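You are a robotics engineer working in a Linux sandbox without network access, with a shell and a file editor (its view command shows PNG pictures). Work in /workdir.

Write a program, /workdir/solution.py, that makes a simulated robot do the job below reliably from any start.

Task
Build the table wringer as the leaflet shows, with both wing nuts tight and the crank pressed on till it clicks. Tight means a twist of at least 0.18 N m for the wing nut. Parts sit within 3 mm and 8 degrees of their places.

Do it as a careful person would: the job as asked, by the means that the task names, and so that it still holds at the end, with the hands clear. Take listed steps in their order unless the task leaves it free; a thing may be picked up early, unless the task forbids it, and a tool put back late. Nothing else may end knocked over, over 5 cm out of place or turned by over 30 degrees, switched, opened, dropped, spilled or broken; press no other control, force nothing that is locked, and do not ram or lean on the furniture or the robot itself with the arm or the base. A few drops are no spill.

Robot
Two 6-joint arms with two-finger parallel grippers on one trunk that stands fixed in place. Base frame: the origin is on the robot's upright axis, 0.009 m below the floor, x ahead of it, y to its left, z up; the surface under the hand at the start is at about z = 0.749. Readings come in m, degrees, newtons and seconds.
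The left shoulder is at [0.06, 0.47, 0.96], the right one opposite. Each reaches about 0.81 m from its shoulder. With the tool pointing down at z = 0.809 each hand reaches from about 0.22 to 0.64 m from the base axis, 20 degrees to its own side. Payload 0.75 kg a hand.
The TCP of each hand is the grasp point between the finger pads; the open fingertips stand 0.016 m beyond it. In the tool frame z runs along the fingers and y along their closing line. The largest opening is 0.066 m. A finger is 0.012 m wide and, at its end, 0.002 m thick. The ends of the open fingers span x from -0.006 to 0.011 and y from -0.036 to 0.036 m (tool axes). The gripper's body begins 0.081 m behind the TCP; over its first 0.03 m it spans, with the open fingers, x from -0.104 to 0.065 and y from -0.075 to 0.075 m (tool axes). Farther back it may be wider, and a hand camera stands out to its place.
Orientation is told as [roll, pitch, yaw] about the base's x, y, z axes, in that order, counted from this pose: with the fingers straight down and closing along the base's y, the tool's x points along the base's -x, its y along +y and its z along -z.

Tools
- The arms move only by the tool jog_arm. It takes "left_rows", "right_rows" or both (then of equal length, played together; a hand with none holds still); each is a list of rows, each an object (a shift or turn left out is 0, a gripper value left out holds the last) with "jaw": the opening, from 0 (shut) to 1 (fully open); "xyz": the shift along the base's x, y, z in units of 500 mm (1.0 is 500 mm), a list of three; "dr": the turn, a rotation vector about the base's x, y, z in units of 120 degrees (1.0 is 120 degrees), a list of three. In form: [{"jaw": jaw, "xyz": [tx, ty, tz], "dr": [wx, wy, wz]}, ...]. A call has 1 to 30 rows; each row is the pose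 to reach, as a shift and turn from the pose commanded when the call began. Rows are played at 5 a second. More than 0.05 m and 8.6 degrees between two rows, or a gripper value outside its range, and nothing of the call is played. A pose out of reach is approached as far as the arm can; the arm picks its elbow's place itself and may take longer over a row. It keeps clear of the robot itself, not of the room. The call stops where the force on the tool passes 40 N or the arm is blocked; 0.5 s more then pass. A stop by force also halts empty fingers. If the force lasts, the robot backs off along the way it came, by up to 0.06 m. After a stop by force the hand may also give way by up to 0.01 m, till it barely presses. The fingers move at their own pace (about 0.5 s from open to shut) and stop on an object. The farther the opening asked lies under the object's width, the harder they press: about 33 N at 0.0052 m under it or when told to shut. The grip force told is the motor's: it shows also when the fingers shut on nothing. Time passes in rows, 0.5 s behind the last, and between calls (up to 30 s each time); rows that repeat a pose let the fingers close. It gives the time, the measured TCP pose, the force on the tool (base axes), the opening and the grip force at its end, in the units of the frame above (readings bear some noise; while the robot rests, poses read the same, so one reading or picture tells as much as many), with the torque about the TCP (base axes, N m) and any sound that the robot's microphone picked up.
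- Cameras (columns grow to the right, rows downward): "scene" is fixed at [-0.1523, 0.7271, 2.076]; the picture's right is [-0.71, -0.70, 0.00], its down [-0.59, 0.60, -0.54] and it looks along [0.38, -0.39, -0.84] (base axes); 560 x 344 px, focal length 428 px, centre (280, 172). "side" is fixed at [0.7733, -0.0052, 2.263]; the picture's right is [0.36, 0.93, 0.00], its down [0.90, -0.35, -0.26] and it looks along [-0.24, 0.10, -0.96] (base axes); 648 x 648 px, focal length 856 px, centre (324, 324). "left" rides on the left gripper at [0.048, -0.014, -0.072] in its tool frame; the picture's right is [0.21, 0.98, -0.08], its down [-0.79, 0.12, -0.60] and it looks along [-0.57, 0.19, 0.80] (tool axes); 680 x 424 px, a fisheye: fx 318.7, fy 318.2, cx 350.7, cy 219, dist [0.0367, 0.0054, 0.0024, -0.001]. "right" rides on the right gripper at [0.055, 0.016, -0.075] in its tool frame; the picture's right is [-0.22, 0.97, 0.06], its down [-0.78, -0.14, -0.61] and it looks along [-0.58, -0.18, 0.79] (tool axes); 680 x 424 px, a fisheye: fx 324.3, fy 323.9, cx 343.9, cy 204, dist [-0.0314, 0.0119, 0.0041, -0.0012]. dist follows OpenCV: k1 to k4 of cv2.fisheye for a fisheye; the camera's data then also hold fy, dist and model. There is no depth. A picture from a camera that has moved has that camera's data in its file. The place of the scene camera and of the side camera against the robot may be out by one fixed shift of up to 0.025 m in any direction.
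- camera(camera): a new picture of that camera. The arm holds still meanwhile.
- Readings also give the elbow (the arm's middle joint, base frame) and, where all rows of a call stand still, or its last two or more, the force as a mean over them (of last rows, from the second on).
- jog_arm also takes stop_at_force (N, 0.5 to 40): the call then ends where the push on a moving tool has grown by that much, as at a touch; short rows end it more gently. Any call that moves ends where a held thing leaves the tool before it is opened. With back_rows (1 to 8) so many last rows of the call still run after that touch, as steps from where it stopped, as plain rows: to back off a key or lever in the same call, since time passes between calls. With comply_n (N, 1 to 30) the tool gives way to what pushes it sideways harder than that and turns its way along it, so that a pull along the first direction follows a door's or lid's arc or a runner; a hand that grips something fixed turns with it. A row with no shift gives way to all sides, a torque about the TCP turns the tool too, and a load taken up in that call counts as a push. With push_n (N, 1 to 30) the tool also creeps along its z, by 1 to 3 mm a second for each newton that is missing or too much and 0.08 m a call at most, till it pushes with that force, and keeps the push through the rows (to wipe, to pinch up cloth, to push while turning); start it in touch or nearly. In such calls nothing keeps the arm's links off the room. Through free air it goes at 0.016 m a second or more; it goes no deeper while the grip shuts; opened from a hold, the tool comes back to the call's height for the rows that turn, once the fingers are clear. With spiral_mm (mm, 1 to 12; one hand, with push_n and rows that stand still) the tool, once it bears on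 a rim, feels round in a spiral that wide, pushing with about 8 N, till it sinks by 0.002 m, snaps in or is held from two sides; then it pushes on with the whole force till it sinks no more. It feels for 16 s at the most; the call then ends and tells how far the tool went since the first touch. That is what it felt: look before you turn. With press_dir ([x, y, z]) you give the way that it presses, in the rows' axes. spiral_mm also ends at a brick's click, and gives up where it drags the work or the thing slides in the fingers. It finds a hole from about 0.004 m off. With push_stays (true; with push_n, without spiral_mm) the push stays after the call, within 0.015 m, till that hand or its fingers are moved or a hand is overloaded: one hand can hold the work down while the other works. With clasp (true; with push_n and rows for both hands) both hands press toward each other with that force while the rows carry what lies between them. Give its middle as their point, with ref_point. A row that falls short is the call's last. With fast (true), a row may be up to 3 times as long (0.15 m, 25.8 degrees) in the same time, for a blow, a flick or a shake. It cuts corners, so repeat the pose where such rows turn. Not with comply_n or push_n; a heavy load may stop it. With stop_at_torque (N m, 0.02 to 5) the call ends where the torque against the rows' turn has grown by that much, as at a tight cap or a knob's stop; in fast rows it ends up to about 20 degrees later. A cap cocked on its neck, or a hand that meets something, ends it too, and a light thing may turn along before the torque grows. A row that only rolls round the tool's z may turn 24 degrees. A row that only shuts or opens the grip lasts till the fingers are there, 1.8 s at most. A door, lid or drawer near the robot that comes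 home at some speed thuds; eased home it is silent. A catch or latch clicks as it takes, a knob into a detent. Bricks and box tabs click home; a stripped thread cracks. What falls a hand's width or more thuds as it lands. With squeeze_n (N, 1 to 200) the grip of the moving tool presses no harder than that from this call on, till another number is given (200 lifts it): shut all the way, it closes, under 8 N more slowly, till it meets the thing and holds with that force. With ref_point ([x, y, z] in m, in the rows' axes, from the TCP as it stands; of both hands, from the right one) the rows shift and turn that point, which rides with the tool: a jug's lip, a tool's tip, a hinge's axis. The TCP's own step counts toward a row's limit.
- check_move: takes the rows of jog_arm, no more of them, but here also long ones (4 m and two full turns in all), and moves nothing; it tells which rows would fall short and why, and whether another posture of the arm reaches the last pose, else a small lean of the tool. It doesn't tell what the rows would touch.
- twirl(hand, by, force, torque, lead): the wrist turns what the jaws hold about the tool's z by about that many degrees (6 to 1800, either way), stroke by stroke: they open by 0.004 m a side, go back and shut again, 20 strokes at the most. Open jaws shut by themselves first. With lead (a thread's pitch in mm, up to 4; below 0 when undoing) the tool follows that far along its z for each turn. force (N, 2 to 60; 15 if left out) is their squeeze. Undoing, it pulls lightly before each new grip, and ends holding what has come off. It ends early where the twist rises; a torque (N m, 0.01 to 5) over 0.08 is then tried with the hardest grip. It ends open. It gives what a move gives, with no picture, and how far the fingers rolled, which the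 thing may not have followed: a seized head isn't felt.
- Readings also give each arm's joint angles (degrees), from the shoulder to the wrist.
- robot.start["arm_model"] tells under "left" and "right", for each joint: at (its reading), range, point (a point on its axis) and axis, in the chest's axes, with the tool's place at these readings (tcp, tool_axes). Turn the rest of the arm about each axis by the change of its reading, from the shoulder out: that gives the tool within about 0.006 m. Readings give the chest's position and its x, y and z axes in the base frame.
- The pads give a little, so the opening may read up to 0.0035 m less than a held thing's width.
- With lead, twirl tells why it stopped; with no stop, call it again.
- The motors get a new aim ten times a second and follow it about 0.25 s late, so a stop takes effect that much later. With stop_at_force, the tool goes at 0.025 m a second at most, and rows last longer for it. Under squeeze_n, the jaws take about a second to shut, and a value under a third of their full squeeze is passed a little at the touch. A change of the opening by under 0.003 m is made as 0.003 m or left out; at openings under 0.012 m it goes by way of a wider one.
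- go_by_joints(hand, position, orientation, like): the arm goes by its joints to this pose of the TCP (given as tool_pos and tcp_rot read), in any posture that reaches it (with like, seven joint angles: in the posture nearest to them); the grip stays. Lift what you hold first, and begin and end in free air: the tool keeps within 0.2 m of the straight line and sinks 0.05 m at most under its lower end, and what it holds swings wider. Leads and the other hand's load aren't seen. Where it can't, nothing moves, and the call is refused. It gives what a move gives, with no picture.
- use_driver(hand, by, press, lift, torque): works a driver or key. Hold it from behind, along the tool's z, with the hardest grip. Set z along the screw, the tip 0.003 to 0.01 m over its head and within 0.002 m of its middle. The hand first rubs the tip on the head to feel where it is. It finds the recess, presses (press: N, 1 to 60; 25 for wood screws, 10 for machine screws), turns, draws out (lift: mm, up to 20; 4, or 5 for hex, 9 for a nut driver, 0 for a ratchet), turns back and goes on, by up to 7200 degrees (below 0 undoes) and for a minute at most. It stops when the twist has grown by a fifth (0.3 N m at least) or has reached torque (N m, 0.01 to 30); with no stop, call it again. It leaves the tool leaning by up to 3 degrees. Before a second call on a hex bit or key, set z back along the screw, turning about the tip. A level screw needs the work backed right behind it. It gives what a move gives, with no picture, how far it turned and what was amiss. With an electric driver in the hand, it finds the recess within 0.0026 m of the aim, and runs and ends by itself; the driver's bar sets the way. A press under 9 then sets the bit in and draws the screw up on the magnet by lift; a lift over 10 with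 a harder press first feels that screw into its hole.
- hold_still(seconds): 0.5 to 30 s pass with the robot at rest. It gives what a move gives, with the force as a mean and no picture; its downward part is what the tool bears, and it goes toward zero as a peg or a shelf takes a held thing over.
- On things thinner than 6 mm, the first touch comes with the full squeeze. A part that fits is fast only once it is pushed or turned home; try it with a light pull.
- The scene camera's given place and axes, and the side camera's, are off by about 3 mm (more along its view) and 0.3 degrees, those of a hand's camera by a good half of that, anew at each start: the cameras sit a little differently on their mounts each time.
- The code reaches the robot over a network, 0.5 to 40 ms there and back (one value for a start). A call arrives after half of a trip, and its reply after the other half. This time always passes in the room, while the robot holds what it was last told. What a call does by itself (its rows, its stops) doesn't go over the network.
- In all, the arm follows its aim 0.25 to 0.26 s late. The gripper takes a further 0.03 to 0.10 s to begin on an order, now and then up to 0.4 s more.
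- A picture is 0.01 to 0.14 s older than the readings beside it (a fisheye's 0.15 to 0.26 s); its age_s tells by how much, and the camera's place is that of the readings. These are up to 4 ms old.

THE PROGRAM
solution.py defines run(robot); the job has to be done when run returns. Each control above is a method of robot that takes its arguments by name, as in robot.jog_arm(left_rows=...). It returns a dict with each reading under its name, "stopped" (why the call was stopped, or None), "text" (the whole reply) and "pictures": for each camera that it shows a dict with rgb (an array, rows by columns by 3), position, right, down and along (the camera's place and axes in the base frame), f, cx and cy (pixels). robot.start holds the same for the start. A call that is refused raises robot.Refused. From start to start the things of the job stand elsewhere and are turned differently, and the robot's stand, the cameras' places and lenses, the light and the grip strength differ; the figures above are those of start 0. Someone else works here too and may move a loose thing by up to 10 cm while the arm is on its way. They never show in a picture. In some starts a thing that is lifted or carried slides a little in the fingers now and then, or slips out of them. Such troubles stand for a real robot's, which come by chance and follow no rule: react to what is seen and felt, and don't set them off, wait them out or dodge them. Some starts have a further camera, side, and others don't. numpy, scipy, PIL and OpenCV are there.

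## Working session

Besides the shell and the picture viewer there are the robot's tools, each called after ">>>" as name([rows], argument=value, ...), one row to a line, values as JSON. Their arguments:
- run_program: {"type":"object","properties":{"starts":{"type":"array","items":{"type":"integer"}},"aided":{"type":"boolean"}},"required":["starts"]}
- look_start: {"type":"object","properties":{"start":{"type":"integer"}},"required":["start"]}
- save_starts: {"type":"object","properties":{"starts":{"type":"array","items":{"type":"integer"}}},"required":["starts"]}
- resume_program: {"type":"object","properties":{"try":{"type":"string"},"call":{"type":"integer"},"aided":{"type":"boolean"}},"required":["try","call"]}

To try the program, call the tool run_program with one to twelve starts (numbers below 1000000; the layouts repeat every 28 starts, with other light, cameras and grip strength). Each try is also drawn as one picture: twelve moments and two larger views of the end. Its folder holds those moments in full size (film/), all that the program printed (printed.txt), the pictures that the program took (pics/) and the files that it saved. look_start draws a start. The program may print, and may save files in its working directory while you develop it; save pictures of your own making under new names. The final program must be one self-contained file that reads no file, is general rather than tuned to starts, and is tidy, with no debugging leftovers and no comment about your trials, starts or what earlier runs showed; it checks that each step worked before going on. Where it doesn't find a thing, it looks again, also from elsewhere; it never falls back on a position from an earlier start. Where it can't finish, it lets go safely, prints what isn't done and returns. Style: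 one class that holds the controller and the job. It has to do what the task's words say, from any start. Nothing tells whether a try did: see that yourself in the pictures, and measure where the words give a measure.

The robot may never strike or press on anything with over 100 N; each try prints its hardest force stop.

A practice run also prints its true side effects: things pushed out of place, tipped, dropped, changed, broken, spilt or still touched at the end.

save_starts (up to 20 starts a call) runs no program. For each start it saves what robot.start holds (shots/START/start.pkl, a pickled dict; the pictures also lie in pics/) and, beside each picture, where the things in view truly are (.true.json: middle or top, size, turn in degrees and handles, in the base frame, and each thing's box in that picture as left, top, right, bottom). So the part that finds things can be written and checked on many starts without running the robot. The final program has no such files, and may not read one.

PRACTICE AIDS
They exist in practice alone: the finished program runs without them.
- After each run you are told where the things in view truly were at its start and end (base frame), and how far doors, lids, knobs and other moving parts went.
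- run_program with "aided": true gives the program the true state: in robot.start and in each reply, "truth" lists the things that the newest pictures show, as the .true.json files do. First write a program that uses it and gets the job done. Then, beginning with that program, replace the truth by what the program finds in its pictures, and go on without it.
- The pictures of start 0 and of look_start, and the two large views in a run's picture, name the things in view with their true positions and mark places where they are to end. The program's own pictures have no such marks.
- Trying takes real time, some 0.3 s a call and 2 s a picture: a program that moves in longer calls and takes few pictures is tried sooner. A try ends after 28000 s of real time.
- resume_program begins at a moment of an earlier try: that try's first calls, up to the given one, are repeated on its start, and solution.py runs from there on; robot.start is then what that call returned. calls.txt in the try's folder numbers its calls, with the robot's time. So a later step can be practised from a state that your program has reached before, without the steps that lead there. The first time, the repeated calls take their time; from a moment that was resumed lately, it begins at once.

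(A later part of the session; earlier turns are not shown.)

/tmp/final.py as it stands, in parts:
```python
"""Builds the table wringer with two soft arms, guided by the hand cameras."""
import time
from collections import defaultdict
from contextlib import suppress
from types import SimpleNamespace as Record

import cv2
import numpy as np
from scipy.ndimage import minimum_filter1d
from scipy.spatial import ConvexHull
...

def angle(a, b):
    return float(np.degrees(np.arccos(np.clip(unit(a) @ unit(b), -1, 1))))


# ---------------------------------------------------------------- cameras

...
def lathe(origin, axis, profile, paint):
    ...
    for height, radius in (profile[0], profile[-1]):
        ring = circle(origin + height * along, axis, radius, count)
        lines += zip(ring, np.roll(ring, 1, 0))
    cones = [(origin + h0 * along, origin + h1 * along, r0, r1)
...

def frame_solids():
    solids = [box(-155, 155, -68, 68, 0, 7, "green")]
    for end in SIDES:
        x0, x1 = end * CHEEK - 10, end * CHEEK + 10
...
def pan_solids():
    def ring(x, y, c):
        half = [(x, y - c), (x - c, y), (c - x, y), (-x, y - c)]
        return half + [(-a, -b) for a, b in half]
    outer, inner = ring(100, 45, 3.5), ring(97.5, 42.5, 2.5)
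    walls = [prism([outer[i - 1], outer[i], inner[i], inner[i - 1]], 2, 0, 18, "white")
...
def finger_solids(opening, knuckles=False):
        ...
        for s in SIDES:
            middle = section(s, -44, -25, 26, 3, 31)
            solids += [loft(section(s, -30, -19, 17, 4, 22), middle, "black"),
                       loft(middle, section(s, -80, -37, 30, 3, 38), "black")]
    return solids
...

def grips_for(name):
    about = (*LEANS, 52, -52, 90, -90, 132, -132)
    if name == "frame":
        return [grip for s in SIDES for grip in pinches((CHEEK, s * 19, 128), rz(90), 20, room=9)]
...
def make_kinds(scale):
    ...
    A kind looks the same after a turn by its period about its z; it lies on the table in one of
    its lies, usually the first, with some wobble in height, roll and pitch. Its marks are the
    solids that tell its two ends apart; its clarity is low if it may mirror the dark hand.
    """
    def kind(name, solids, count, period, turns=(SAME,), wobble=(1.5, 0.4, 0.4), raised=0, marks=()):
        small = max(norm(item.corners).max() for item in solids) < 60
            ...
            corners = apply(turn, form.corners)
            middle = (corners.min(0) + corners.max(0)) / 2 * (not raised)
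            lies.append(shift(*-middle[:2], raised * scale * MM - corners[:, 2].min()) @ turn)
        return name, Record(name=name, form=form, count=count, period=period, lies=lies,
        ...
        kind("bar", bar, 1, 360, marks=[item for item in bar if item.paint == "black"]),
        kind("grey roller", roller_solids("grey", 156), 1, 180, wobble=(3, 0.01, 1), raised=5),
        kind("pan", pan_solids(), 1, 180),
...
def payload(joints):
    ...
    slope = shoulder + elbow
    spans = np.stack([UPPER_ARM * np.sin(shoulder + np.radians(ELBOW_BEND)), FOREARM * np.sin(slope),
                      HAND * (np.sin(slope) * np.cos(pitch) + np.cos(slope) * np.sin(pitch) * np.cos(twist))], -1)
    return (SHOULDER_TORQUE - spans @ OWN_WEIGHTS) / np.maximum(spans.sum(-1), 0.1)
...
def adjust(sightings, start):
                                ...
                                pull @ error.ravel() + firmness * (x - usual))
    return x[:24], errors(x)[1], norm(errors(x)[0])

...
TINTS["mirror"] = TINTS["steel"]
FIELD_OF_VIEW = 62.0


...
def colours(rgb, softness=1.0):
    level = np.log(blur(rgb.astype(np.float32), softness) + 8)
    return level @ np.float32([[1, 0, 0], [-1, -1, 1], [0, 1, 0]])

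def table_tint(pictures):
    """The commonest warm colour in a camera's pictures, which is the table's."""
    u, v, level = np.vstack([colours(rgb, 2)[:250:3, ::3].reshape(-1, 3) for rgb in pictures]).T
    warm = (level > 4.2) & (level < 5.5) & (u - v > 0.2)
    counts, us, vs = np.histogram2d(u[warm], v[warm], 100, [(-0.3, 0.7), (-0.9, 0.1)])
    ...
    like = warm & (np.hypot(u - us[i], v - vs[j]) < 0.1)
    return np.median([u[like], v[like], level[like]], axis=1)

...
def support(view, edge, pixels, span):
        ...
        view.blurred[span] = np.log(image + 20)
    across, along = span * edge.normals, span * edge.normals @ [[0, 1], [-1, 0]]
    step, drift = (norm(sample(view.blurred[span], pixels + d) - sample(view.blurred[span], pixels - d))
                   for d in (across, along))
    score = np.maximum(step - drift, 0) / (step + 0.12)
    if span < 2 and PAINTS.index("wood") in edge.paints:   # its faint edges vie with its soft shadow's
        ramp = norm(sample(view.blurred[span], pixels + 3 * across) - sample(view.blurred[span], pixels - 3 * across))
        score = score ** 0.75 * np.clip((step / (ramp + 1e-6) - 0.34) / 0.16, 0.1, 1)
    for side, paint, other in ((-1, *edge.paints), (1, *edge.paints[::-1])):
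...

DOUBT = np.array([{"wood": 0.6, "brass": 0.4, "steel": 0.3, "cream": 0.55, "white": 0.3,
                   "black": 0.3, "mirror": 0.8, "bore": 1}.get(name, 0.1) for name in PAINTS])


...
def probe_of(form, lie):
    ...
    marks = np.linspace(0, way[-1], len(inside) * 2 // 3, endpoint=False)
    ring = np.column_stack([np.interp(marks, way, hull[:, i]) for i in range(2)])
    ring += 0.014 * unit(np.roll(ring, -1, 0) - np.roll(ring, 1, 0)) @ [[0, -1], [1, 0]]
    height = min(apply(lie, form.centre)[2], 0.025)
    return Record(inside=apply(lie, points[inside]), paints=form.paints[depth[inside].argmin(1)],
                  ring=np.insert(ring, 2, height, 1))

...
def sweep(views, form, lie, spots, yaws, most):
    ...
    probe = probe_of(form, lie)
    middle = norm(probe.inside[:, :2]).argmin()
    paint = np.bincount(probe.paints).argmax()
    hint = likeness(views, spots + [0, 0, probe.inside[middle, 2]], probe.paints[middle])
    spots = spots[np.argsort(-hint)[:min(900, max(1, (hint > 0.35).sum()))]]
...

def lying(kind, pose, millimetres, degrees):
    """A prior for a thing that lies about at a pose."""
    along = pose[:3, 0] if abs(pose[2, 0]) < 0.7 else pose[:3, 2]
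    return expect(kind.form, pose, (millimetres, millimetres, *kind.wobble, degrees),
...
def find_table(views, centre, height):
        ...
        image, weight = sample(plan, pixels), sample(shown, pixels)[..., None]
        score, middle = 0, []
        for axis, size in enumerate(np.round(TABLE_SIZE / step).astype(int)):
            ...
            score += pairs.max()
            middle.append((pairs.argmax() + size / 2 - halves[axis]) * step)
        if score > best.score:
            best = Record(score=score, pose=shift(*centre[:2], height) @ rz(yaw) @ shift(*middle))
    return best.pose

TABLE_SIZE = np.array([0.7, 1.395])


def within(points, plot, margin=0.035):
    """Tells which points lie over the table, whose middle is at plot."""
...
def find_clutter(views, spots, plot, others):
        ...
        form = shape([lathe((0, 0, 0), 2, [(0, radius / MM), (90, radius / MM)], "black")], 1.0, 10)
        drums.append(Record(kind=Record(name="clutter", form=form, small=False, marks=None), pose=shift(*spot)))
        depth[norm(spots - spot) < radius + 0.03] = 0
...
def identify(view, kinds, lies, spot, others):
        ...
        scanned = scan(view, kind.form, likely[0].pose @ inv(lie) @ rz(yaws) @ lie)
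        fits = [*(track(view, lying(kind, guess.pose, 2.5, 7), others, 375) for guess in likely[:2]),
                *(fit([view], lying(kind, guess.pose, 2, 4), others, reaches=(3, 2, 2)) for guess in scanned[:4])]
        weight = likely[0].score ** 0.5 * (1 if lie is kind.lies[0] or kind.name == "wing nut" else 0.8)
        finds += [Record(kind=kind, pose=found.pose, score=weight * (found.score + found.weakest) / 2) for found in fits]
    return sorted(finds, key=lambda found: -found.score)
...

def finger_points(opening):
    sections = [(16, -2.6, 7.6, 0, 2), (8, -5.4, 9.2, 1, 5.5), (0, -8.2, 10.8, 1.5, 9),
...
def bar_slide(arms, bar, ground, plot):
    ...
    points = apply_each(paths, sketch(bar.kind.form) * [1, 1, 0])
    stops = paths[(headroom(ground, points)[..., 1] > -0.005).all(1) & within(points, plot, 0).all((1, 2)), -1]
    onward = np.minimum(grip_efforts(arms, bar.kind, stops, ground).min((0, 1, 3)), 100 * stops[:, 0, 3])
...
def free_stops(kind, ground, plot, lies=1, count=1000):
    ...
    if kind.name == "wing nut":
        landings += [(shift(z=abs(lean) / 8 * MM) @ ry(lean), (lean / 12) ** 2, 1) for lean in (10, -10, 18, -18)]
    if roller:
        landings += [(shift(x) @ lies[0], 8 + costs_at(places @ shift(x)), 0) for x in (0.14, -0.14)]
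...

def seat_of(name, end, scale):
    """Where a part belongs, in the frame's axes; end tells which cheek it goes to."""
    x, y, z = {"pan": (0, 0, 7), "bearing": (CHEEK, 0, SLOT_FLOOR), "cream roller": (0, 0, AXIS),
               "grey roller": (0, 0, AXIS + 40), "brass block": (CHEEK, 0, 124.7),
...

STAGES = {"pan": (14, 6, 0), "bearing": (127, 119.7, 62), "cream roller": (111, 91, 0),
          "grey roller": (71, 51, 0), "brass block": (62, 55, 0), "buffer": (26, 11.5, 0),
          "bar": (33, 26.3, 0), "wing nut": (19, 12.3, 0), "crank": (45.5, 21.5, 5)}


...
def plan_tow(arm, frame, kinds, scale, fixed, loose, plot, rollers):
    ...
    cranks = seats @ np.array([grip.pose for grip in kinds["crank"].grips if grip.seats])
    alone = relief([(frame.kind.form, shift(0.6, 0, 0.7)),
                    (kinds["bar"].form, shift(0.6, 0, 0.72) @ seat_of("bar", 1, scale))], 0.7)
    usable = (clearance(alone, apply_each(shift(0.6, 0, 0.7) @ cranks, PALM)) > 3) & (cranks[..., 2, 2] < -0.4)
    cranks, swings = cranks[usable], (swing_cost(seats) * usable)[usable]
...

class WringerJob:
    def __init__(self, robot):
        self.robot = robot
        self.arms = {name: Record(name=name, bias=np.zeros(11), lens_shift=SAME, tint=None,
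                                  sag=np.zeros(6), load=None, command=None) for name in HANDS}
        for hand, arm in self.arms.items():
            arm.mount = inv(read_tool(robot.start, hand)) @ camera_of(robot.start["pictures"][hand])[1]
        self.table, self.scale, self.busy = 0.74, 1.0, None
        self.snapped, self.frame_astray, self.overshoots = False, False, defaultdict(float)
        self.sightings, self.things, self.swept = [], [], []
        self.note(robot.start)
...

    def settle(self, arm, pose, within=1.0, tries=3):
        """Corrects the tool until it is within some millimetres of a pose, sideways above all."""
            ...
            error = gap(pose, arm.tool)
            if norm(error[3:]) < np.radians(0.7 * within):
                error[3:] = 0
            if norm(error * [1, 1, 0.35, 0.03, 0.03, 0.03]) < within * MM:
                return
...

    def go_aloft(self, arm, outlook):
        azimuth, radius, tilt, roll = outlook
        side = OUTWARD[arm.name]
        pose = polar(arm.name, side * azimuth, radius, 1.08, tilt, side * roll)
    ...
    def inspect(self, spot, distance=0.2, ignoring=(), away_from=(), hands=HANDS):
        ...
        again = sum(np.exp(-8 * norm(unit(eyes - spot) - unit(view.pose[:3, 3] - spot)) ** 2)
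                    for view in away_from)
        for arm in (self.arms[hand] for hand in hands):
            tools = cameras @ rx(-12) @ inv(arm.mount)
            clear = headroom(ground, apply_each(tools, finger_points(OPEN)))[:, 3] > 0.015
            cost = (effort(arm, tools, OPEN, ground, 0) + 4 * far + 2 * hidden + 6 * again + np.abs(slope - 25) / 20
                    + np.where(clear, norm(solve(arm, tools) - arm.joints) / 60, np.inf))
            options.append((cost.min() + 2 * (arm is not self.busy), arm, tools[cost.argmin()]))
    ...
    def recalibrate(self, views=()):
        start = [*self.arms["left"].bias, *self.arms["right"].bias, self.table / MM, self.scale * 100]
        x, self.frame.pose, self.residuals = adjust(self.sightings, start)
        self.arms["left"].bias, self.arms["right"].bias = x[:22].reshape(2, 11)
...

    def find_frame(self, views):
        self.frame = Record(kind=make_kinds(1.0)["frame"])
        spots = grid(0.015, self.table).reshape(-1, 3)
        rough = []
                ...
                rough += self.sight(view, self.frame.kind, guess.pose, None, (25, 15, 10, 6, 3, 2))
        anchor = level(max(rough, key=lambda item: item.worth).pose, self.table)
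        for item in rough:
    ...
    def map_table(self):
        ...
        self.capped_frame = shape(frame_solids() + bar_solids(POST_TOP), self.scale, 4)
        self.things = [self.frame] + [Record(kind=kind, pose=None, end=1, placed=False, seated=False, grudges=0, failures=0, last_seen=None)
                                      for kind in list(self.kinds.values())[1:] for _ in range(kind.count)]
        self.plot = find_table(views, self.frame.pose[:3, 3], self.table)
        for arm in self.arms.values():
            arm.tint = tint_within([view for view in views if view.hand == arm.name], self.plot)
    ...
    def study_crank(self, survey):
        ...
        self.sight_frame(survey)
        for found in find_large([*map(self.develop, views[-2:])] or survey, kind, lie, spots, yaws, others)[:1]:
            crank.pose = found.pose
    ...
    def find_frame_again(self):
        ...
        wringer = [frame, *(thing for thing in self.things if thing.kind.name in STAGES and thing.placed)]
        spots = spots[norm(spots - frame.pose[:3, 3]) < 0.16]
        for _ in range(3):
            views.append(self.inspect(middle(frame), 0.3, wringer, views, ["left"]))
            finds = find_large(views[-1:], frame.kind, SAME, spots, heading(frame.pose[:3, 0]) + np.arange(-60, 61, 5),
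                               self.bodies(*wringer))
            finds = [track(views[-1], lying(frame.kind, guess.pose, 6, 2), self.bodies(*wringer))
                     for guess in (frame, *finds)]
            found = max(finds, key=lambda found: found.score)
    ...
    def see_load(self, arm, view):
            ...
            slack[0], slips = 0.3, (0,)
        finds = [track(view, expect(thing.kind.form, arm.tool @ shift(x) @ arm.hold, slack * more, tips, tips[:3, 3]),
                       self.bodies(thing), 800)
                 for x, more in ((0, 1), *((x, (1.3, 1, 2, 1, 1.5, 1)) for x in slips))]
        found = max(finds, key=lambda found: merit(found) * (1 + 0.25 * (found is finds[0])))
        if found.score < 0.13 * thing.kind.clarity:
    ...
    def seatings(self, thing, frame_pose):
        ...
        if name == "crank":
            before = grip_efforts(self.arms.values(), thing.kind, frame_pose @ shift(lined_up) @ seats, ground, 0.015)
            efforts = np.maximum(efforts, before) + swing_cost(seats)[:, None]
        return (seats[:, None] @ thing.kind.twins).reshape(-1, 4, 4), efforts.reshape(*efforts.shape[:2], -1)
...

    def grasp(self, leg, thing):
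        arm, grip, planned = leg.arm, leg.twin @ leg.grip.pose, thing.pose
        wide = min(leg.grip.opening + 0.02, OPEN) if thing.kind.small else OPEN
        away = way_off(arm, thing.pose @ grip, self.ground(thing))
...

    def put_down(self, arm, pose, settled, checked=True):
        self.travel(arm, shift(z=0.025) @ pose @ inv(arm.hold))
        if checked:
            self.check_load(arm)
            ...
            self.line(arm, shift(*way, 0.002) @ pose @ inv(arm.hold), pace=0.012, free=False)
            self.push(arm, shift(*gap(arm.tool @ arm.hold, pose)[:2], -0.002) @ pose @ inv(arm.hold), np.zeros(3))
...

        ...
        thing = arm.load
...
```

```bash
cd /workdir/dev; cat lib.py | head -20; python - <<'EOF'
from ed import *
sub('a_geom','''def angle(a, b):
    return float(np.degrees(np.arccos(np.clip(unit(a) @ unit(b), -1, 1))))


''','')
sub('dev/harness.py','def six(g)','def angle(a,b): return float(np.degrees(np.arccos(np.clip(unit(a)@unit(b),-1,1))))\ndef six(g)')
sub('a_geom','"""Builds the table wringer with two soft arms, guided by the hand cameras."""','''"""Builds the table wringer with two soft arms, guided by the hand cameras.

Models of the parts are fitted to the pictures, which finds the parts and calibrates the arms. The
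frame is slid to where the left hand can work on it upright. Each part is then brought into a grip
that suits its seat, put in by sight and touch, and looked at before the next one is taken.

Poses are 4 x 4 matrices in metres. The functions are free of state; WringerJob holds the controller
and the job.
"""''')
sub('b_shape','''        ring = circle(origin + height * along, axis, radius, count)
        lines += zip(ring, np.roll(ring, 1, 0))''','''        rim = circle(origin + height * along, axis, radius, count)
        lines += zip(rim, np.roll(rim, 1, 0))''')
sub('c_parts','    def ring(x, y, c):','    def octagon(x, y, c):')
sub('c_parts','ring(100, 45, 3.5), ring(97.5','octagon(100, 45, 3.5), octagon(97.5')
sub('c_parts','''            middle = section(s, -44, -25, 26, 3, 31)
            solids += [loft(section(s, -30, -19, 17, 4, 22), middle, "black"),
                       loft(middle, section''','''            knuckle = section(s, -44, -25, 26, 3, 31)
            solids += [loft(section(s, -30, -19, 17, 4, 22), knuckle, "black"),
                       loft(knuckle, section''')
sub('c_parts','raised=0, marks','perch=0, marks')
sub('c_parts','''            middle = (corners.min(0) + corners.max(0)) / 2 * (not raised)
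            lies.append(shift(*-middle[:2], raised * scale''','''            centre = (corners.min(0) + corners.max(0)) / 2 * (not perch)
            lies.append(shift(*-centre[:2], perch * scale''')
sub('c_parts','raised=5','perch=5',0)
sub('c_parts','''    its lies, usually the first, with some wobble in height, roll and pitch. Its marks are the
    solids that tell its two ends apart; its clarity is low if it may mirror the dark hand.''','''    its lies, usually the first, with some wobble in height, roll and pitch; a roller's rest perches
    it a little higher. Its marks are the solids that tell its two ends apart; its clarity is low if
    it may mirror the dark hand.''')
sub('c_parts','def frame_solids():\n','def frame_solids():\n    """The base with the pan\'s pocket, and two slotted cheeks that each bear a stud."""\n')
sub('c_parts','def grips_for(name):\n','def grips_for(name):\n    """The ways in which the fingers may take a kind of thing."""\n')
sub('d_arm','''    spans = np.stack([UPPER_ARM * np.sin(shoulder + np.radians(ELBOW_BEND)), FOREARM * np.sin(slope),
                      HAND * (np.sin(slope) * np.cos(pitch) + np.cos(slope) * np.sin(pitch) * np.cos(twist))], -1)''','''    outward = np.sin(slope) * np.cos(pitch) + np.cos(slope) * np.sin(pitch) * np.cos(twist)
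    spans = np.stack([UPPER_ARM * np.sin(shoulder + np.radians(ELBOW_BEND)), FOREARM * np.sin(slope),
                      HAND * outward], -1)''')
sub('d_arm','errors(x)[1], norm(errors(x)[0])','errors(x)[1]')
sub('h_look','x, self.frame.pose, self.residuals =','x, self.frame.pose =')
sub('e_see','''    level = np.log(blur(rgb.astype(np.float32), softness) + 8)
    return level @''','''    logs = np.log(blur(rgb.astype(np.float32), softness) + 8)
    return logs @''')
sub('e_see','u, v, level =','u, v, light =');sub('e_see','(level > 4.2) & (level < 5.5)','(light > 4.2) & (light < 5.5)');sub('e_see','level[like]','light[like]')
sub('e_see','''    ring = np.column_stack([np.interp(marks, way, hull[:, i]) for i in range(2)])
    ring += 0.014 * unit(np.roll(ring, -1, 0) - np.roll(ring, 1, 0))''','''    rim = np.column_stack([np.interp(marks, way, hull[:, i]) for i in range(2)])
    rim += 0.014 * unit(np.roll(rim, -1, 0) - np.roll(rim, 1, 0))''');sub('e_see','np.insert(ring, 2','np.insert(rim, 2')
D='''DOUBT = np.array([{"wood": 0.6, "brass": 0.4, "steel": 0.3, "cream": 0.55, "white": 0.3,
                   "black": 0.3, "mirror": 0.8, "bore": 1}.get(name, 0.1) for name in PAINTS])
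'''
sub('e_see',D+'\n\n','')
sub('e_see','FIELD_OF_VIEW = 62.0\n','# How much an edge counts although a paint does not show beside it.\n'+D+'FIELD_OF_VIEW = 62.0   # degrees off a hand camera\'s axis\n')
sub('e_see','''    across, along = span * edge.normals, span * edge.normals @ [[0, 1], [-1, 0]]
    step, drift = (norm(sample(view.blurred[span], pixels + d) - sample(view.blurred[span], pixels - d))
                   for d in (across, along))
''','''
    def change(way):
        return norm(sample(view.blurred[span], pixels + way) - sample(view.blurred[span], pixels - way))

    across = span * edge.normals
    step, drift = change(across), change(across @ [[0, 1], [-1, 0]])
''')
sub('e_see','''        ramp = norm(sample(view.blurred[span], pixels + 3 * across) - sample(view.blurred[span], pixels - 3 * across))
        score = score ** 0.75 * np.clip((step / (ramp + 1e-6)''','''        score = score ** 0.75 * np.clip((step / (change(3 * across) + 1e-6)''')
sub('f_find','TABLE_SIZE = np.array([0.7, 1.395])\n\n\n','')
sub('f_find','\n\ndef lying(','\n\n# ---------------------------------------------------------------- finding things on the table\n\nTABLE_SIZE = np.array([0.7, 1.395])\n\n\ndef lying(')
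sub('f_find','score, middle = 0, []','score, offset = 0, []');sub('f_find','middle.append(','offset.append(');sub('f_find','shift(*middle))','shift(*offset))')
sub('f_find','''        drums.append(Record(kind=Record(name="clutter", form=form, small=False, marks=None), pose=shift(*spot)))''','''        kind = Record(name="clutter", form=form, small=False, marks=None)
        drums.append(Record(kind=kind, pose=shift(*spot)))''')
sub('f_find','''        fits = [*(track(view, lying(kind, guess.pose, 2.5, 7), others, 375) for guess in likely[:2]),
                *(fit([view], lying(kind, guess.pose, 2, 4), others, reaches=(3, 2, 2)) for guess in scanned[:4])]''','''        fits = [track(view, lying(kind, guess.pose, 2.5, 7), others, 375) for guess in likely[:2]]
        fits += [fit([view], lying(kind, guess.pose, 2, 4), others, reaches=(3, 2, 2))
                 for guess in scanned[:4]]''')
sub('f_find','weight * (found.score + found.weakest) / 2)','weight * merit(found) / 2)')
sub('f_plan','''    stops = paths[(headroom(ground, points)[..., 1] > -0.005).all(1) & within(points, plot, 0).all((1, 2)), -1]''','''    free = (headroom(ground, points)[..., 1] > -0.005).all(1) & within(points, plot, 0).all((1, 2))
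    stops = paths[free, -1]''')
sub('f_plan','(lean / 12) ** 2, 1) for lean in (10','(lean / 12) ** 2, 1)\n                     for lean in (10')
S='''STAGES = {"pan": (14, 6, 0), "bearing": (127, 119.7, 62), "cream roller": (111, 91, 0),
          "grey roller": (71, 51, 0), "brass block": (62, 55, 0), "buffer": (26, 11.5, 0),
          "bar": (33, 26.3, 0), "wing nut": (19, 12.3, 0), "crank": (45.5, 21.5, 5)}
'''
sub('f_plan','\n\n'+S,'')
sub('f_plan','def seat_of(','''# ---------------------------------------------------------------- the parts' seats

# The parts in the leaflet's order, and how many millimetres short of its seat each is lined up,
# enters, and is let go.
'''+S+'\n\ndef seat_of(')
sub('f_plan','def finger_points(','# ---------------------------------------------------------------- grips and routes\n\ndef finger_points(')
sub('f_tow','''    usable = (clearance(alone, apply_each(shift(0.6, 0, 0.7) @ cranks, PALM)) > 3) & (cranks[..., 2, 2] < -0.4)''','''    usable = (clearance(alone, apply_each(anywhere @ cranks, PALM)) > 3) & (cranks[..., 2, 2] < -0.4)''')
sub('f_tow','''    alone = relief([(frame.kind.form, shift(0.6, 0, 0.7)),
                    (kinds["bar"].form, shift(0.6, 0, 0.72) @ seat_of("bar", 1, scale))], 0.7)''','''    anywhere = shift(0.6, 0, 0.7)
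    alone = relief([(frame.kind.form, anywhere),
                    (kinds["bar"].form, anywhere @ shift(z=0.02) @ seat_of("bar", 1, scale))], anywhere[2, 3])''')
sub('g_move','def settle(self, arm, pose, within=1.0, tries=3):','def settle(self, arm, pose, millimetres, tries):')
sub('g_move','0.7 * within)','0.7 * millimetres)');sub('g_move','< within * MM','< millimetres * MM')
sub('h_look','''            cost = (effort(arm, tools, OPEN, ground, 0) + 4 * far + 2 * hidden + 6 * again + np.abs(slope - 25) / 20
''','''            cost = (effort(arm, tools, OPEN, ground, 0) + poorness
''')
sub('h_look','''                    for view in away_from)
''','''                    for view in away_from)
        poorness = 4 * far + 2 * hidden + 6 * again + np.abs(slope - 25) / 20
''')
sub('h_look','''        self.things = [self.frame] + [Record(kind=kind, pose=None, end=1, placed=False, seated=False, grudges=0, failures=0, last_seen=None)
                                      for kind in list(self.kinds.values())[1:] for _ in range(kind.count)]''','''        self.things = [self.frame]
        for kind in list(self.kinds.values())[1:]:
            self.things += [Record(kind=kind, pose=None, last_seen=None, end=1, placed=False, seated=False,
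                                   grudges=0, failures=0) for _ in range(kind.count)]''')
sub('h_look','''        for found in find_large([*map(self.develop, views[-2:])] or survey, kind, lie, spots, yaws, others)[:1]:''','''        views = [self.develop(view) for view in views[-2:]] or survey
        for found in find_large(views, kind, lie, spots, yaws, others)[:1]:''')
sub('h_look','''            finds = find_large(views[-1:], frame.kind, SAME, spots, heading(frame.pose[:3, 0]) + np.arange(-60, 61, 5),
                               self.bodies(*wringer))
            finds = [track(views[-1], lying(frame.kind, guess.pose, 6, 2), self.bodies(*wringer))
''','''            finds = find_large(views[-1:], frame.kind, SAME, spots, yaws, others)
            finds = [track(views[-1], lying(frame.kind, guess.pose, 6, 2), others)
''')
sub('h_look','''        spots = spots[norm(spots - frame.pose[:3, 3]) < 0.16]
''','''        spots, others = spots[norm(spots - frame.pose[:3, 3]) < 0.16], self.bodies(*wringer)
        yaws = heading(frame.pose[:3, 0]) + np.arange(-60, 61, 5)
''')
sub('h_look','''        finds = [track(view, expect(thing.kind.form, arm.tool @ shift(x) @ arm.hold, slack * more, tips, tips[:3, 3]),
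                       self.bodies(thing), 800)
                 for x, more in ((0, 1), *((x, (1.3, 1, 2, 1, 1.5, 1)) for x in slips))]
''','''        priors = [expect(thing.kind.form, arm.tool @ shift(x) @ arm.hold, slack * more, tips, tips[:3, 3])
                  for x, more in ((0, 1), *((x, (1.3, 1, 2, 1, 1.5, 1)) for x in slips))]
        finds = [track(view, prior, self.bodies(thing), 800) for prior in priors]
''')
sub('i_plan','''            before = grip_efforts(self.arms.values(), thing.kind, frame_pose @ shift(lined_up) @ seats, ground, 0.015)''','''            before = grip_efforts(self.arms.values(), thing.kind, frame_pose @ shift(lined_up) @ seats,
                                  ground, 0.015)''')
sub('j_handle','''            self.push(arm, shift(*gap(arm.tool @ arm.hold, pose)[:2], -0.002) @ pose @ inv(arm.hold), np.zeros(3))''','''            reached = gap(arm.tool @ arm.hold, pose)[:2]
            self.push(arm, shift(*reached, -0.002) @ pose @ inv(arm.hold), np.zeros(3))''')
redef('j_handle','set_aside','''
    def set_aside(self, arm):
        """Puts the load down at a handy place, however it is held; at a pinch, tilted as it was taken."""
        thing, kind, taken = arm.load, arm.load.kind, arm.taken_at @ arm.hold
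        stops, ground = self.stops_for(thing, 4), self.ground(thing)
        yaws = np.arange(0, 360 * kind.small, 60)
        tilted = shift(*stops.poses[:, :2, 3].T)[:, None] @ rz(yaws) @ shift(*-taken[:2, 3], 0.002) @ taken
        poses = np.concatenate([stops.poses[:, None] @ kind.twins, tilted], 1)
        places = poses[..., :2, 3]
        retaking = grip_efforts(self.arms.values(), kind, stops.poses, ground).min((0, 1, 3))
        costs = (effort(arm, shift(z=0.003) @ poses @ inv(arm.hold), arm.width + 0.01, ground)
                 + (stops.costs + np.minimum(retaking, 30)[stops.settles])[:, None]
                 + np.repeat([0, 25], [len(kind.twins), len(yaws)]) + 5 * norm(places - arm.tool[:2, 3])
                 + 30 * np.maximum(norm(places - SHOULDER[arm.name][:2]) - 0.48, 0)
                 + 4 * (1 - poses[..., 2, :3] @ (arm.tool @ arm.hold)[2, :3]))
        if np.isinf(costs.min(initial=np.inf)):
            raise Setback("there is no room to put it down")
        i, j = np.unravel_index(costs.argmin(), costs.shape)
        self.put_down(arm, poses[i, j], stops.poses[stops.settles[i]], False)
''')
sub('j_handle','''        thing = arm.load
        if berth(arm.tool[:3, 3], corners_of(self.frame)) < 0.05 < berth(arm.taken_at[:3, 3], corners_of(self.frame)):''','''        thing, frame = arm.load, corners_of(self.frame)
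        if berth(arm.tool[:3, 3], frame) < 0.05 < berth(arm.taken_at[:3, 3], frame):''')
sub('j_handle','''            way_out = self.frame.pose @ short_of(thing.kind.name, inv(self.frame.pose), lined_up - left + 0.005)
            self.line(arm, way_out @ arm.tool, pace=0.01, free=False)''','''            clear = short_of(thing.kind.name, inv(self.frame.pose) @ arm.tool, lined_up - left + 0.005)
            self.line(arm, self.frame.pose @ clear, pace=0.01, free=False)''')
sub('j_handle','''            pose = base @ shift(x * MM, side * y * MM, z * MM) @ rz(turn) @ rx(-4 * side * tip) @ ry(1.7 * tip) @ seat
            self.push(arm, pose @ inv(arm.hold),''','''            motion = shift(x * MM, side * y * MM, z * MM) @ rz(turn) @ rx(-4 * side * tip) @ ry(1.7 * tip)
            self.push(arm, base @ motion @ seat @ inv(arm.hold),''')
sub('j_handle','        seats, efforts = self.seatings(roller, self.frame.pose)\n','        efforts = self.seatings(roller, self.frame.pose)[1]\n')
sub('j_handle','''        arm = leg.arm
        thing.grudges = thing.grudges + np.array([[[1.5 * (arm is other and leg.grip is grip)] for grip in thing.kind.grips]
                                                  for other in self.arms.values()])
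''','''        arm = leg.arm
        chosen = [[[arm is other and leg.grip is grip] for grip in thing.kind.grips]
                  for other in self.arms.values()]
        thing.grudges = thing.grudges + 1.5 * np.array(chosen)   # should this grip fail, others get a turn
''')
sub('j_handle','    def grasp(self, leg, thing):\n','    def grasp(self, leg, thing):\n        """Closes in on a part, looking at it twice on the way, and shuts the fingers on it."""\n')
sub('j_handle','checked=True):\n','checked=True):\n        """Lets go of the load at a pose on the table; settled is how it then comes to lie."""\n')
sub('k_fasten','''        found = max((track(view, expect(nut.kind.form, seat @ shift(z=height) @ rz(yaw), (1, 1, 2, 0.3, 0.3, 8)),
                           self.bodies(nut), 300) for yaw in range(0, 180, 20)), key=lambda f: f.score)''','''        priors = [expect(nut.kind.form, seat @ shift(z=height) @ rz(yaw), (1, 1, 2, 0.3, 0.3, 8))
                  for yaw in range(0, 180, 20)]
        found = max((track(view, prior, self.bodies(nut), 300) for prior in priors), key=lambda f: f.score)''')
sub('k_fasten','''            if idle > np.interp(before[0] / MM, [3, 7, 9], [-1, 3, 20]) or self.push(arm, pose, base[:3, :3] @ force, 6):''','''            patience = np.interp(before[0] / MM, [3, 7, 9], [-1, 3, 20])
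            if idle > patience or self.push(arm, pose, base[:3, :3] @ force, 6):''')
sub('k_fasten','''                centre, offset, idle = centre + min(0.1 + 0.2 * idle, 0.7) * (place()[1:] - centre), offset / 2, 0''','''                centre = centre + min(0.1 + 0.2 * idle, 0.7) * (place()[1:] - centre)
                offset, idle = offset / 2, 0''')
sub('k_fasten','''                self.line(arm, base @ shift(entry + ahead * MM) @ seat @ inv(arm.hold), pace=0.006, free=ahead > 0)''','''                tool = base @ shift(entry + ahead * MM) @ seat @ inv(arm.hold)
                self.line(arm, tool, pace=0.006, free=ahead > 0)''')
sub('k_fasten','''            if self.feel_for_shaft(arm, base, seat) and self.check_load(arm) and self.feel_for_shaft(arm, base, seat):''','''            if (self.feel_for_shaft(arm, base, seat) and self.check_load(arm)
                    and self.feel_for_shaft(arm, base, seat)):   # once more, in case it slid in the fingers''')
sub('k_fasten','''            astride = not self.push(arm, tool, lean * base[:3, 0], 6) and norm(gap(arm.tool, tool)[:2]) < 0.007''','''            stopped = self.push(arm, tool, lean * base[:3, 0], 6)
            astride = not stopped and norm(gap(arm.tool, tool)[:2]) < 0.007''')
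sub('k_fasten','''            self.prod(end, *x * self.scale * MM + early + np.array([abs(offs[upper]), short]), AXIS + 40 * upper)''','''            home = x * self.scale * MM + early
            self.prod(end, home + abs(offs[upper]), home + short, AXIS + 40 * upper)''')
sub('l_job','    def check_seat(self, thing):\n','    def check_seat(self, thing):\n        """Tells whether a part sits as it should; a roller is first slid to the middle."""\n')
sub('l_job','    def build(self):\n','    def build(self):\n        """Takes the steps in their order, tells what is left undone, and parks the hands."""\n')
sub('h_look','    def find_frame(self, views):\n','    def find_frame(self, views):\n        """Finds the frame in the survey, and with it the kit\'s scale and the table\'s height."""\n')
sub('g_move','    def go_aloft(self, arm, outlook):\n','    def go_aloft(self, arm, outlook):\n        """Goes to one of the poses high over the table."""\n')
sub('g_move','class WringerJob:\n','''class WringerJob:
    """Controls both arms and keeps track of the things on the table.

    A part's pose is None while it is lost. It is placed once it has been left at its seat, and seated
    once it has been seen, felt or heard to be home. An arm's tool is the tool's calibrated pose, its
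    load the part that it holds, and its hold that part's pose in the tool's axes.
    """

''')
EOF
python final.py /tmp/final.py; for r in ../runs/06[5-7]_start* ../runs/070*; do echo -n "$(basename $r): "; awk '/checkpoint cent/,/checkpoint end/' $r/out.txt | grep -E 'SEAT' | awk '{print $4}' | uniq | wc -l; done | tr '\n' ' '
```

```text
import sys,time,glob,os,re
from util import *
SRC=''.join(open(f).read() for f in sorted(glob.glob('/workdir/src/*.py'))); open('/tmp/all.py','w').write(SRC); exec(compile(SRC,'/tmp/all.py','exec'))
np.set_printoptions(suppress=True,precision=2,linewidth=200)
def tr(L,name):
    out=[]
    for r in L:
        for t in r['truth']:
            if name in t['name'] and not any(norm(np.subtract(t['centre'],u['centre']))<.004 for u in out): out.append(t)
    return out
def tpose(o): return shift(*o['centre'][:2],o['foot_top_z'][0])@rz(o['yaw'])
def draw(v,items,z=2,crop=None,gam=.7,others=()):
    im=zoom((255*(v.rgb[...,::-1]/255.)**gam).astype(np.uint8),z); c=(340*z,212*z)
    for n,(form,T) in enumerate(items):
        o=edges_in(v,form,T,list(others)+[it for m,it in enumerate(items) if m!=n],1.5)
        for p in o.pixels: cv2.circle(im,tuple(np.round((p+.5)*z-.5).astype(int).tolist()),1 if z>=2 else 0,[(255,0,255),(255,255,0),(0,0,255)][n%3],-1)
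        if n==0: c=project(v.lens,apply(inv(v.pose)@T,form.centre))*z
    return cv2.getRectSubPix(im,crop,(float(c[0]),float(c[1]))) if crop else im
def label(im,t): cv2.putText(im,t,(3,14),0,.45,(0,0,0),3); cv2.putText(im,t,(3,14),0,.45,(255,255,255),1); return im
def loadrun(pat,ck='end'):
shadows sweep middle
2927 lines
no doc: __init__
065_start18: 0 065_start24: 0 065_start25: 0 065_start26: 0 065_start3: 0 065_start5: 0 065_start9: 0 066_start115: 0 066_start117: 0 066_start121: 0 066_start125: 0 066_start130: 0 066_start134: 0 066_start136: 0 067_start140: 4 067_start141: 6 067_start146: 4 067_start148: 2 067_start150: 4 067_start155: 4 067_start156: 0 070_start170: 4 070_start172: 4 070_start173: 10 070_start177: 10 070_start182: 0 070_start190: 8 070_start195: 4 
```

```bash
cd /workdir/dev; for r in ../runs/067_start1{40,41,46,50,55} ../runs/070_start1{70,72,73,77,90,95}; do echo "$(basename $r): "; awk '/checkpoint cent/,/checkpoint end/' $r/out.txt | grep -E 'SEAT|prod [0-9]' | python -c "
import sys,re
o=[];last=None
for l in sys.stdin:
    if 'SEAT' in l:
        n=l.split()[3]; v=re.findall(r'\[\s*(-?[\d.]+)',l); s='%s %s(%s)'%(n[0],v[0],v[1] if len(v)>1 else '?')
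        if last==n: o[-1]=s
        else: o.append(s)
        last=n
    else: o.append('| P%s e%s |'%(l.split()[3],re.findall(r'\[\s*(-?[\d.]+)',l)[0])); last=None
print('   ',' '.join(o))"; done
```

```text
067_start140: 
    c -2.8(-3.5) g -3.3(-3.5) | P3.1 e-0.5 | c 0.8(0.8) g 0.4(0.7)
067_start141: 
    c -7.4(-8.2) g -5.2(-5.3) | P6.4 e-1. | c 1.3(1.1) g 1.6(1.9) | P1.4 e-0.1 | c -0.2(-0.9) g 0.1(-0.2)
067_start146: 
    c -6.2(-6.2) g -3.9(-5.3) | P5.1 e-0.4 | c -1.3(-1.1) g 0.2(-1.2)
067_start150: 
    c -3.4(-3.6) g -3.(-3.9) | P3.2 e-0.6 | c 0.3(0.6) g -0.2(-0.8)
067_start155: 
    c -3.2(-2.7) g -0.9(-1.4) | P2.1 e-1. | c 0.7(0.3) g 1.5(1.6)
070_start170: 
    c -2.2(-3.2) g -2.2(-3.) | P2.2 e-0.4 | c 1.3(-0.2) g -0.2(-0.8)
070_start172: 
    c -3.3(-3.1) g -4.3(-4.2) | P3.9 e-0.6 | c -0.7(-0.2) g -1.6(-0.1)
070_start173: 
    c -2.(-0.9) g -1.7(-3.1) | P1.9 e-1.2 | c 1.9(1.3) g 0.3(-0.9) | P1.1 e0.2 | c -1.5(-2.3) g -2.4(-4.) | P2.0 e-0.5 | c 2.4(2.2) g 2.3(1.4) | P2.3 e0.5 | c -0.3(-1.4) g -0.4(-1.7)
070_start177: 
    c -6.7(-7.7) g -6.4(-7.2) | P6.5 e-0.9 | c 1.7(1.5) g 0.1(-0.2) | P1.0 e1. | c -1.2(-1.5) g -2.1(-2.3) | P1.7 e-0.6 | c 2.7(2.5) g 2.3(1.8) | P2.5 e0.6 | c -0.1(0.5) g -0.(-0.2)
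070_start190: 
    c -3.2(-2.8) g -1.8(-0.8) | P2.6 e-0.6 | c 2.2(2.3) g 2.(2.2) | P2.1 e-0.1 | c -4.1(-3.8) g -2.6(-3.9) | P3.4 e-0.3 | c 0.7(0.3) g -0.5(-0.8)
070_start195: 
    c -3.(-2.6) g -1.9(-2.2) | P2.5 e-0.1 | c 0.8(0.6) g 0.7(0.8)
```

```bash
cd /workdir/dev; python - <<'EOF'
from ed import *
sub('a_geom','from collections import defaultdict\n','')
sub('g_move','''        self.snapped, self.frame_astray, self.overshoots = False, False, defaultdict(float)
''','''        self.snapped, self.frame_astray = False, False
        self.overshoots = {(end, upper): 0.9 * MM for end in SIDES for upper in (0, 1)}
''')
sub('e_see','    middle = norm(probe','    core = norm(probe');sub('e_see','probe.inside[middle, 2]], probe.paints[middle]','probe.inside[core, 2]], probe.paints[core]')
sub('l_job','''                self.trace("setback", None, None, why)
''','''                self.trace("setback", None, None, why)
                print(f"Setback: {why}.")
''')
sub('l_job','''                steps.pop(0)
''','''                print(f"Done: {steps.pop(0)[0]}.")
''')
EOF
python final.py /tmp/final.py; ./mk dev/harness.py dev/xb.py; python v1.py 1 195 172 & python v1.py 2 170 190; wait
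```

```text
2928 lines
no doc: __init__
Traceback (most recent call last):
  File "/workdir/dev/v1.py", line 31, in <module>
    print(s,virtual(d,int(sys.argv[1]) and int(sys.argv[1])*100+int(s)),'%.0fs'%(time.time()-t0),flush=True)
            ~~~~~~~^^^^^^^^^^^^^^^^^^^^^^^^^^^^^^^^^^^^^^^^^^^^^^^^^^^^
  File "/workdir/dev/v1.py", line 27, in virtual
    with contextlib.redirect_stdout(b): J.build()
                                        ~~~~~~~^^
  File "/tmp/all.py", line 2948, in build
    self.persist(*steps[0][1:])
    ~~~~~~~~~~~~^^^^^^^^^^^^^^^
  File "/tmp/all.py", line 2880, in persist
    if step(*args):
       ~~~~^^^^^^^
  File "/tmp/all.py", line 2835, in centre_rollers
    offs = [self.seat_error(roller)[0] for roller in rollers]
            ~~~~~~~~~~~~~~~^^^^^^^^
  File "/tmp/all.py", line 2500, in seat_error
    view = self.inspect(spot, 0.14 if kind.small else 0.17, [thing], views, ["left"])
  File "/tmp/all.py", line 1881, in inspect
    self.travel(arm, tool, OPEN)
    ~~~~~~~~~~~^^^^^^^^^^^^^^^^^
  File "/tmp/all.py", line 1789, in travel
    self.take_turn(arm)
    ~~~~~~~~~~~~~~^^^^^
  File "/tmp/all.py", line 1784, in take_turn
    self.go_aloft(self.busy, PARKED)
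    ~~~~~~~~~~~~~^^^^^^^^^^^^^^^^^^^
  File "/tmp/all.py", line 1811, in go_aloft
    self.travel(arm, pose, OPEN)
    ~~~~~~~~~~~^^^^^^^^^^^^^^^^^
  File "/tmp/all.py", line 1798, in travel
    if self.follow(arm, paced(arm.name, route, minimum_filter1d(paces[clear], 5)), opening):
       ~~~~~~~~~~~^^^^^^^^^^^^^^^^^^^^^^^^^^^^^^^^^^^^^^^^^^^^^^^^^^^^^^^^^^^^^^^^^^^^^^^^^
  File "/tmp/all.py", line 1711, in follow
    self.note(self.robot.jog_arm(**{arm.name + "_rows": rows}, **fast, **options))
              ^^^^^^^^^^^^^^^^^^
AttributeError: 'types.SimpleNamespace' object has no attribute 'jog_arm'
Traceback (most recent call last):
  File "/workdir/dev/v1.py", line 31, in <module>
    print(s,virtual(d,int(sys.argv[1]) and int(sys.argv[1])*100+int(s)),'%.0fs'%(time.time()-t0),flush=True)
            ~~~~~~~^^^^^^^^^^^^^^^^^^^^^^^^^^^^^^^^^^^^^^^^^^^^^^^^^^^^
  File "/workdir/dev/v1.py", line 27, in virtual
    with contextlib.redirect_stdout(b): J.build()
                                        ~~~~~~~^^
  File "/tmp/all.py", line 2948, in build
    self.persist(*steps[0][1:])
    ~~~~~~~~~~~~^^^^^^^^^^^^^^^
  File "/tmp/all.py", line 2880, in persist
    if step(*args):
       ~~~~^^^^^^^
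  File "/tmp/all.py", line 2835, in centre_rollers
    offs = [self.seat_error(roller)[0] for roller in rollers]
            ~~~~~~~~~~~~~~~^^^^^^^^
  File "/tmp/all.py", line 2500, in seat_error
    view = self.inspect(spot, 0.14 if kind.small else 0.17, [thing], views, ["left"])
  File "/tmp/all.py", line 1881, in inspect
    self.travel(arm, tool, OPEN)
    ~~~~~~~~~~~^^^^^^^^^^^^^^^^^
  File "/tmp/all.py", line 1789, in travel
    self.take_turn(arm)
    ~~~~~~~~~~~~~~^^^^^
  File "/tmp/all.py", line 1784, in take_turn
    self.go_aloft(self.busy, PARKED)
    ~~~~~~~~~~~~~^^^^^^^^^^^^^^^^^^^
  File "/tmp/all.py", line 1811, in go_aloft
    self.travel(arm, pose, OPEN)
    ~~~~~~~~~~~^^^^^^^^^^^^^^^^^
  File "/tmp/all.py", line 1798, in travel
    if self.follow(arm, paced(arm.name, route, minimum_filter1d(paces[clear], 5)), opening):
       ~~~~~~~~~~~^^^^^^^^^^^^^^^^^^^^^^^^^^^^^^^^^^^^^^^^^^^^^^^^^^^^^^^^^^^^^^^^^^^^^^^^^
  File "/tmp/all.py", line 1711, in follow
    self.note(self.robot.jog_arm(**{arm.name + "_rows": rows}, **fast, **options))
              ^^^^^^^^^^^^^^^^^^
AttributeError: 'types.SimpleNamespace' object has no attribute 'jog_arm'
```

```bash
cd /workdir/dev; sed -i "s/'map_table study_frame/'centre_rollers map_table study_frame/" v1.py; python - <<'EOF'
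from ed import *
sub('dev/v1.py','arm=leg.arm; arm.tool=','arm=leg.arm; arm.taken_at=arm.tool=')
sub('h_look','''        anchor = level(max(rough,''','''        if not rough:
            raise Setback("the frame is nowhere to be seen")
        anchor = level(max(rough,''')
sub('l_job','except (Setback, self.robot.Refused) as setback','except (Setback, self.robot.Refused, np.linalg.LinAlgError) as setback')
EOF
cat > /tmp/t.py <<'EOF'
from lib import *
J=WringerJob.__new__(WringerJob); J.__dict__.update(pickle.load(open(glob.glob('/workdir/runs/070_start195/ck_pan1*')[0],'rb'))); WringerJob.trace=lambda *a:None
J.put_down=lambda arm,p,s,c: print(arm.load.kind.name,p[:3,3],p[2,:3])
for n in ('pan','bar','wing nut','crank','buffer','grey roller'):
    t=J.named(n)[0]; leg=J.next_leg(t) if n not in('wing nut','buffer') else odd_pinch(list(J.arms.values()),t,J.ground(t)); a=leg.arm
    a.taken_at=a.tool=t.pose@leg.twin@leg.grip.pose; a.hold=inv(leg.twin@leg.grip.pose); a.width=leg.grip.opening-.012; a.load=t; t0=time.time(); J.set_aside(a); print(time.time()-t0)
EOF
cp /tmp/t.py q34.py; python q34.py & python v1.py 2 170 190; wait; python final.py /tmp/final.py; ./mk dev/harness.py dev/xb.py
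```

```text
pan [0.53 0.59 0.74] [0. 0. 1.]
1.061678171157837
bar [0.35 0.52 0.74] [0. 0. 1.]
1.8259751796722412
wing nut [0.38 0.26 0.75] [0. 0. 1.]
0.9711787700653076
crank [ 0.44 -0.33  0.76] [-0.08  1.    0.04]
1.0163354873657227
buffer [ 0.34 -0.45  0.75] [0. 0. 1.]
0.3967258930206299
grey roller [0.28 0.05 0.76] [0.   0.24 0.97]
2.458244800567627
170  ...T T ....................... 30s
190  ..T T ................... 22s
2930 lines
no doc: __init__
```

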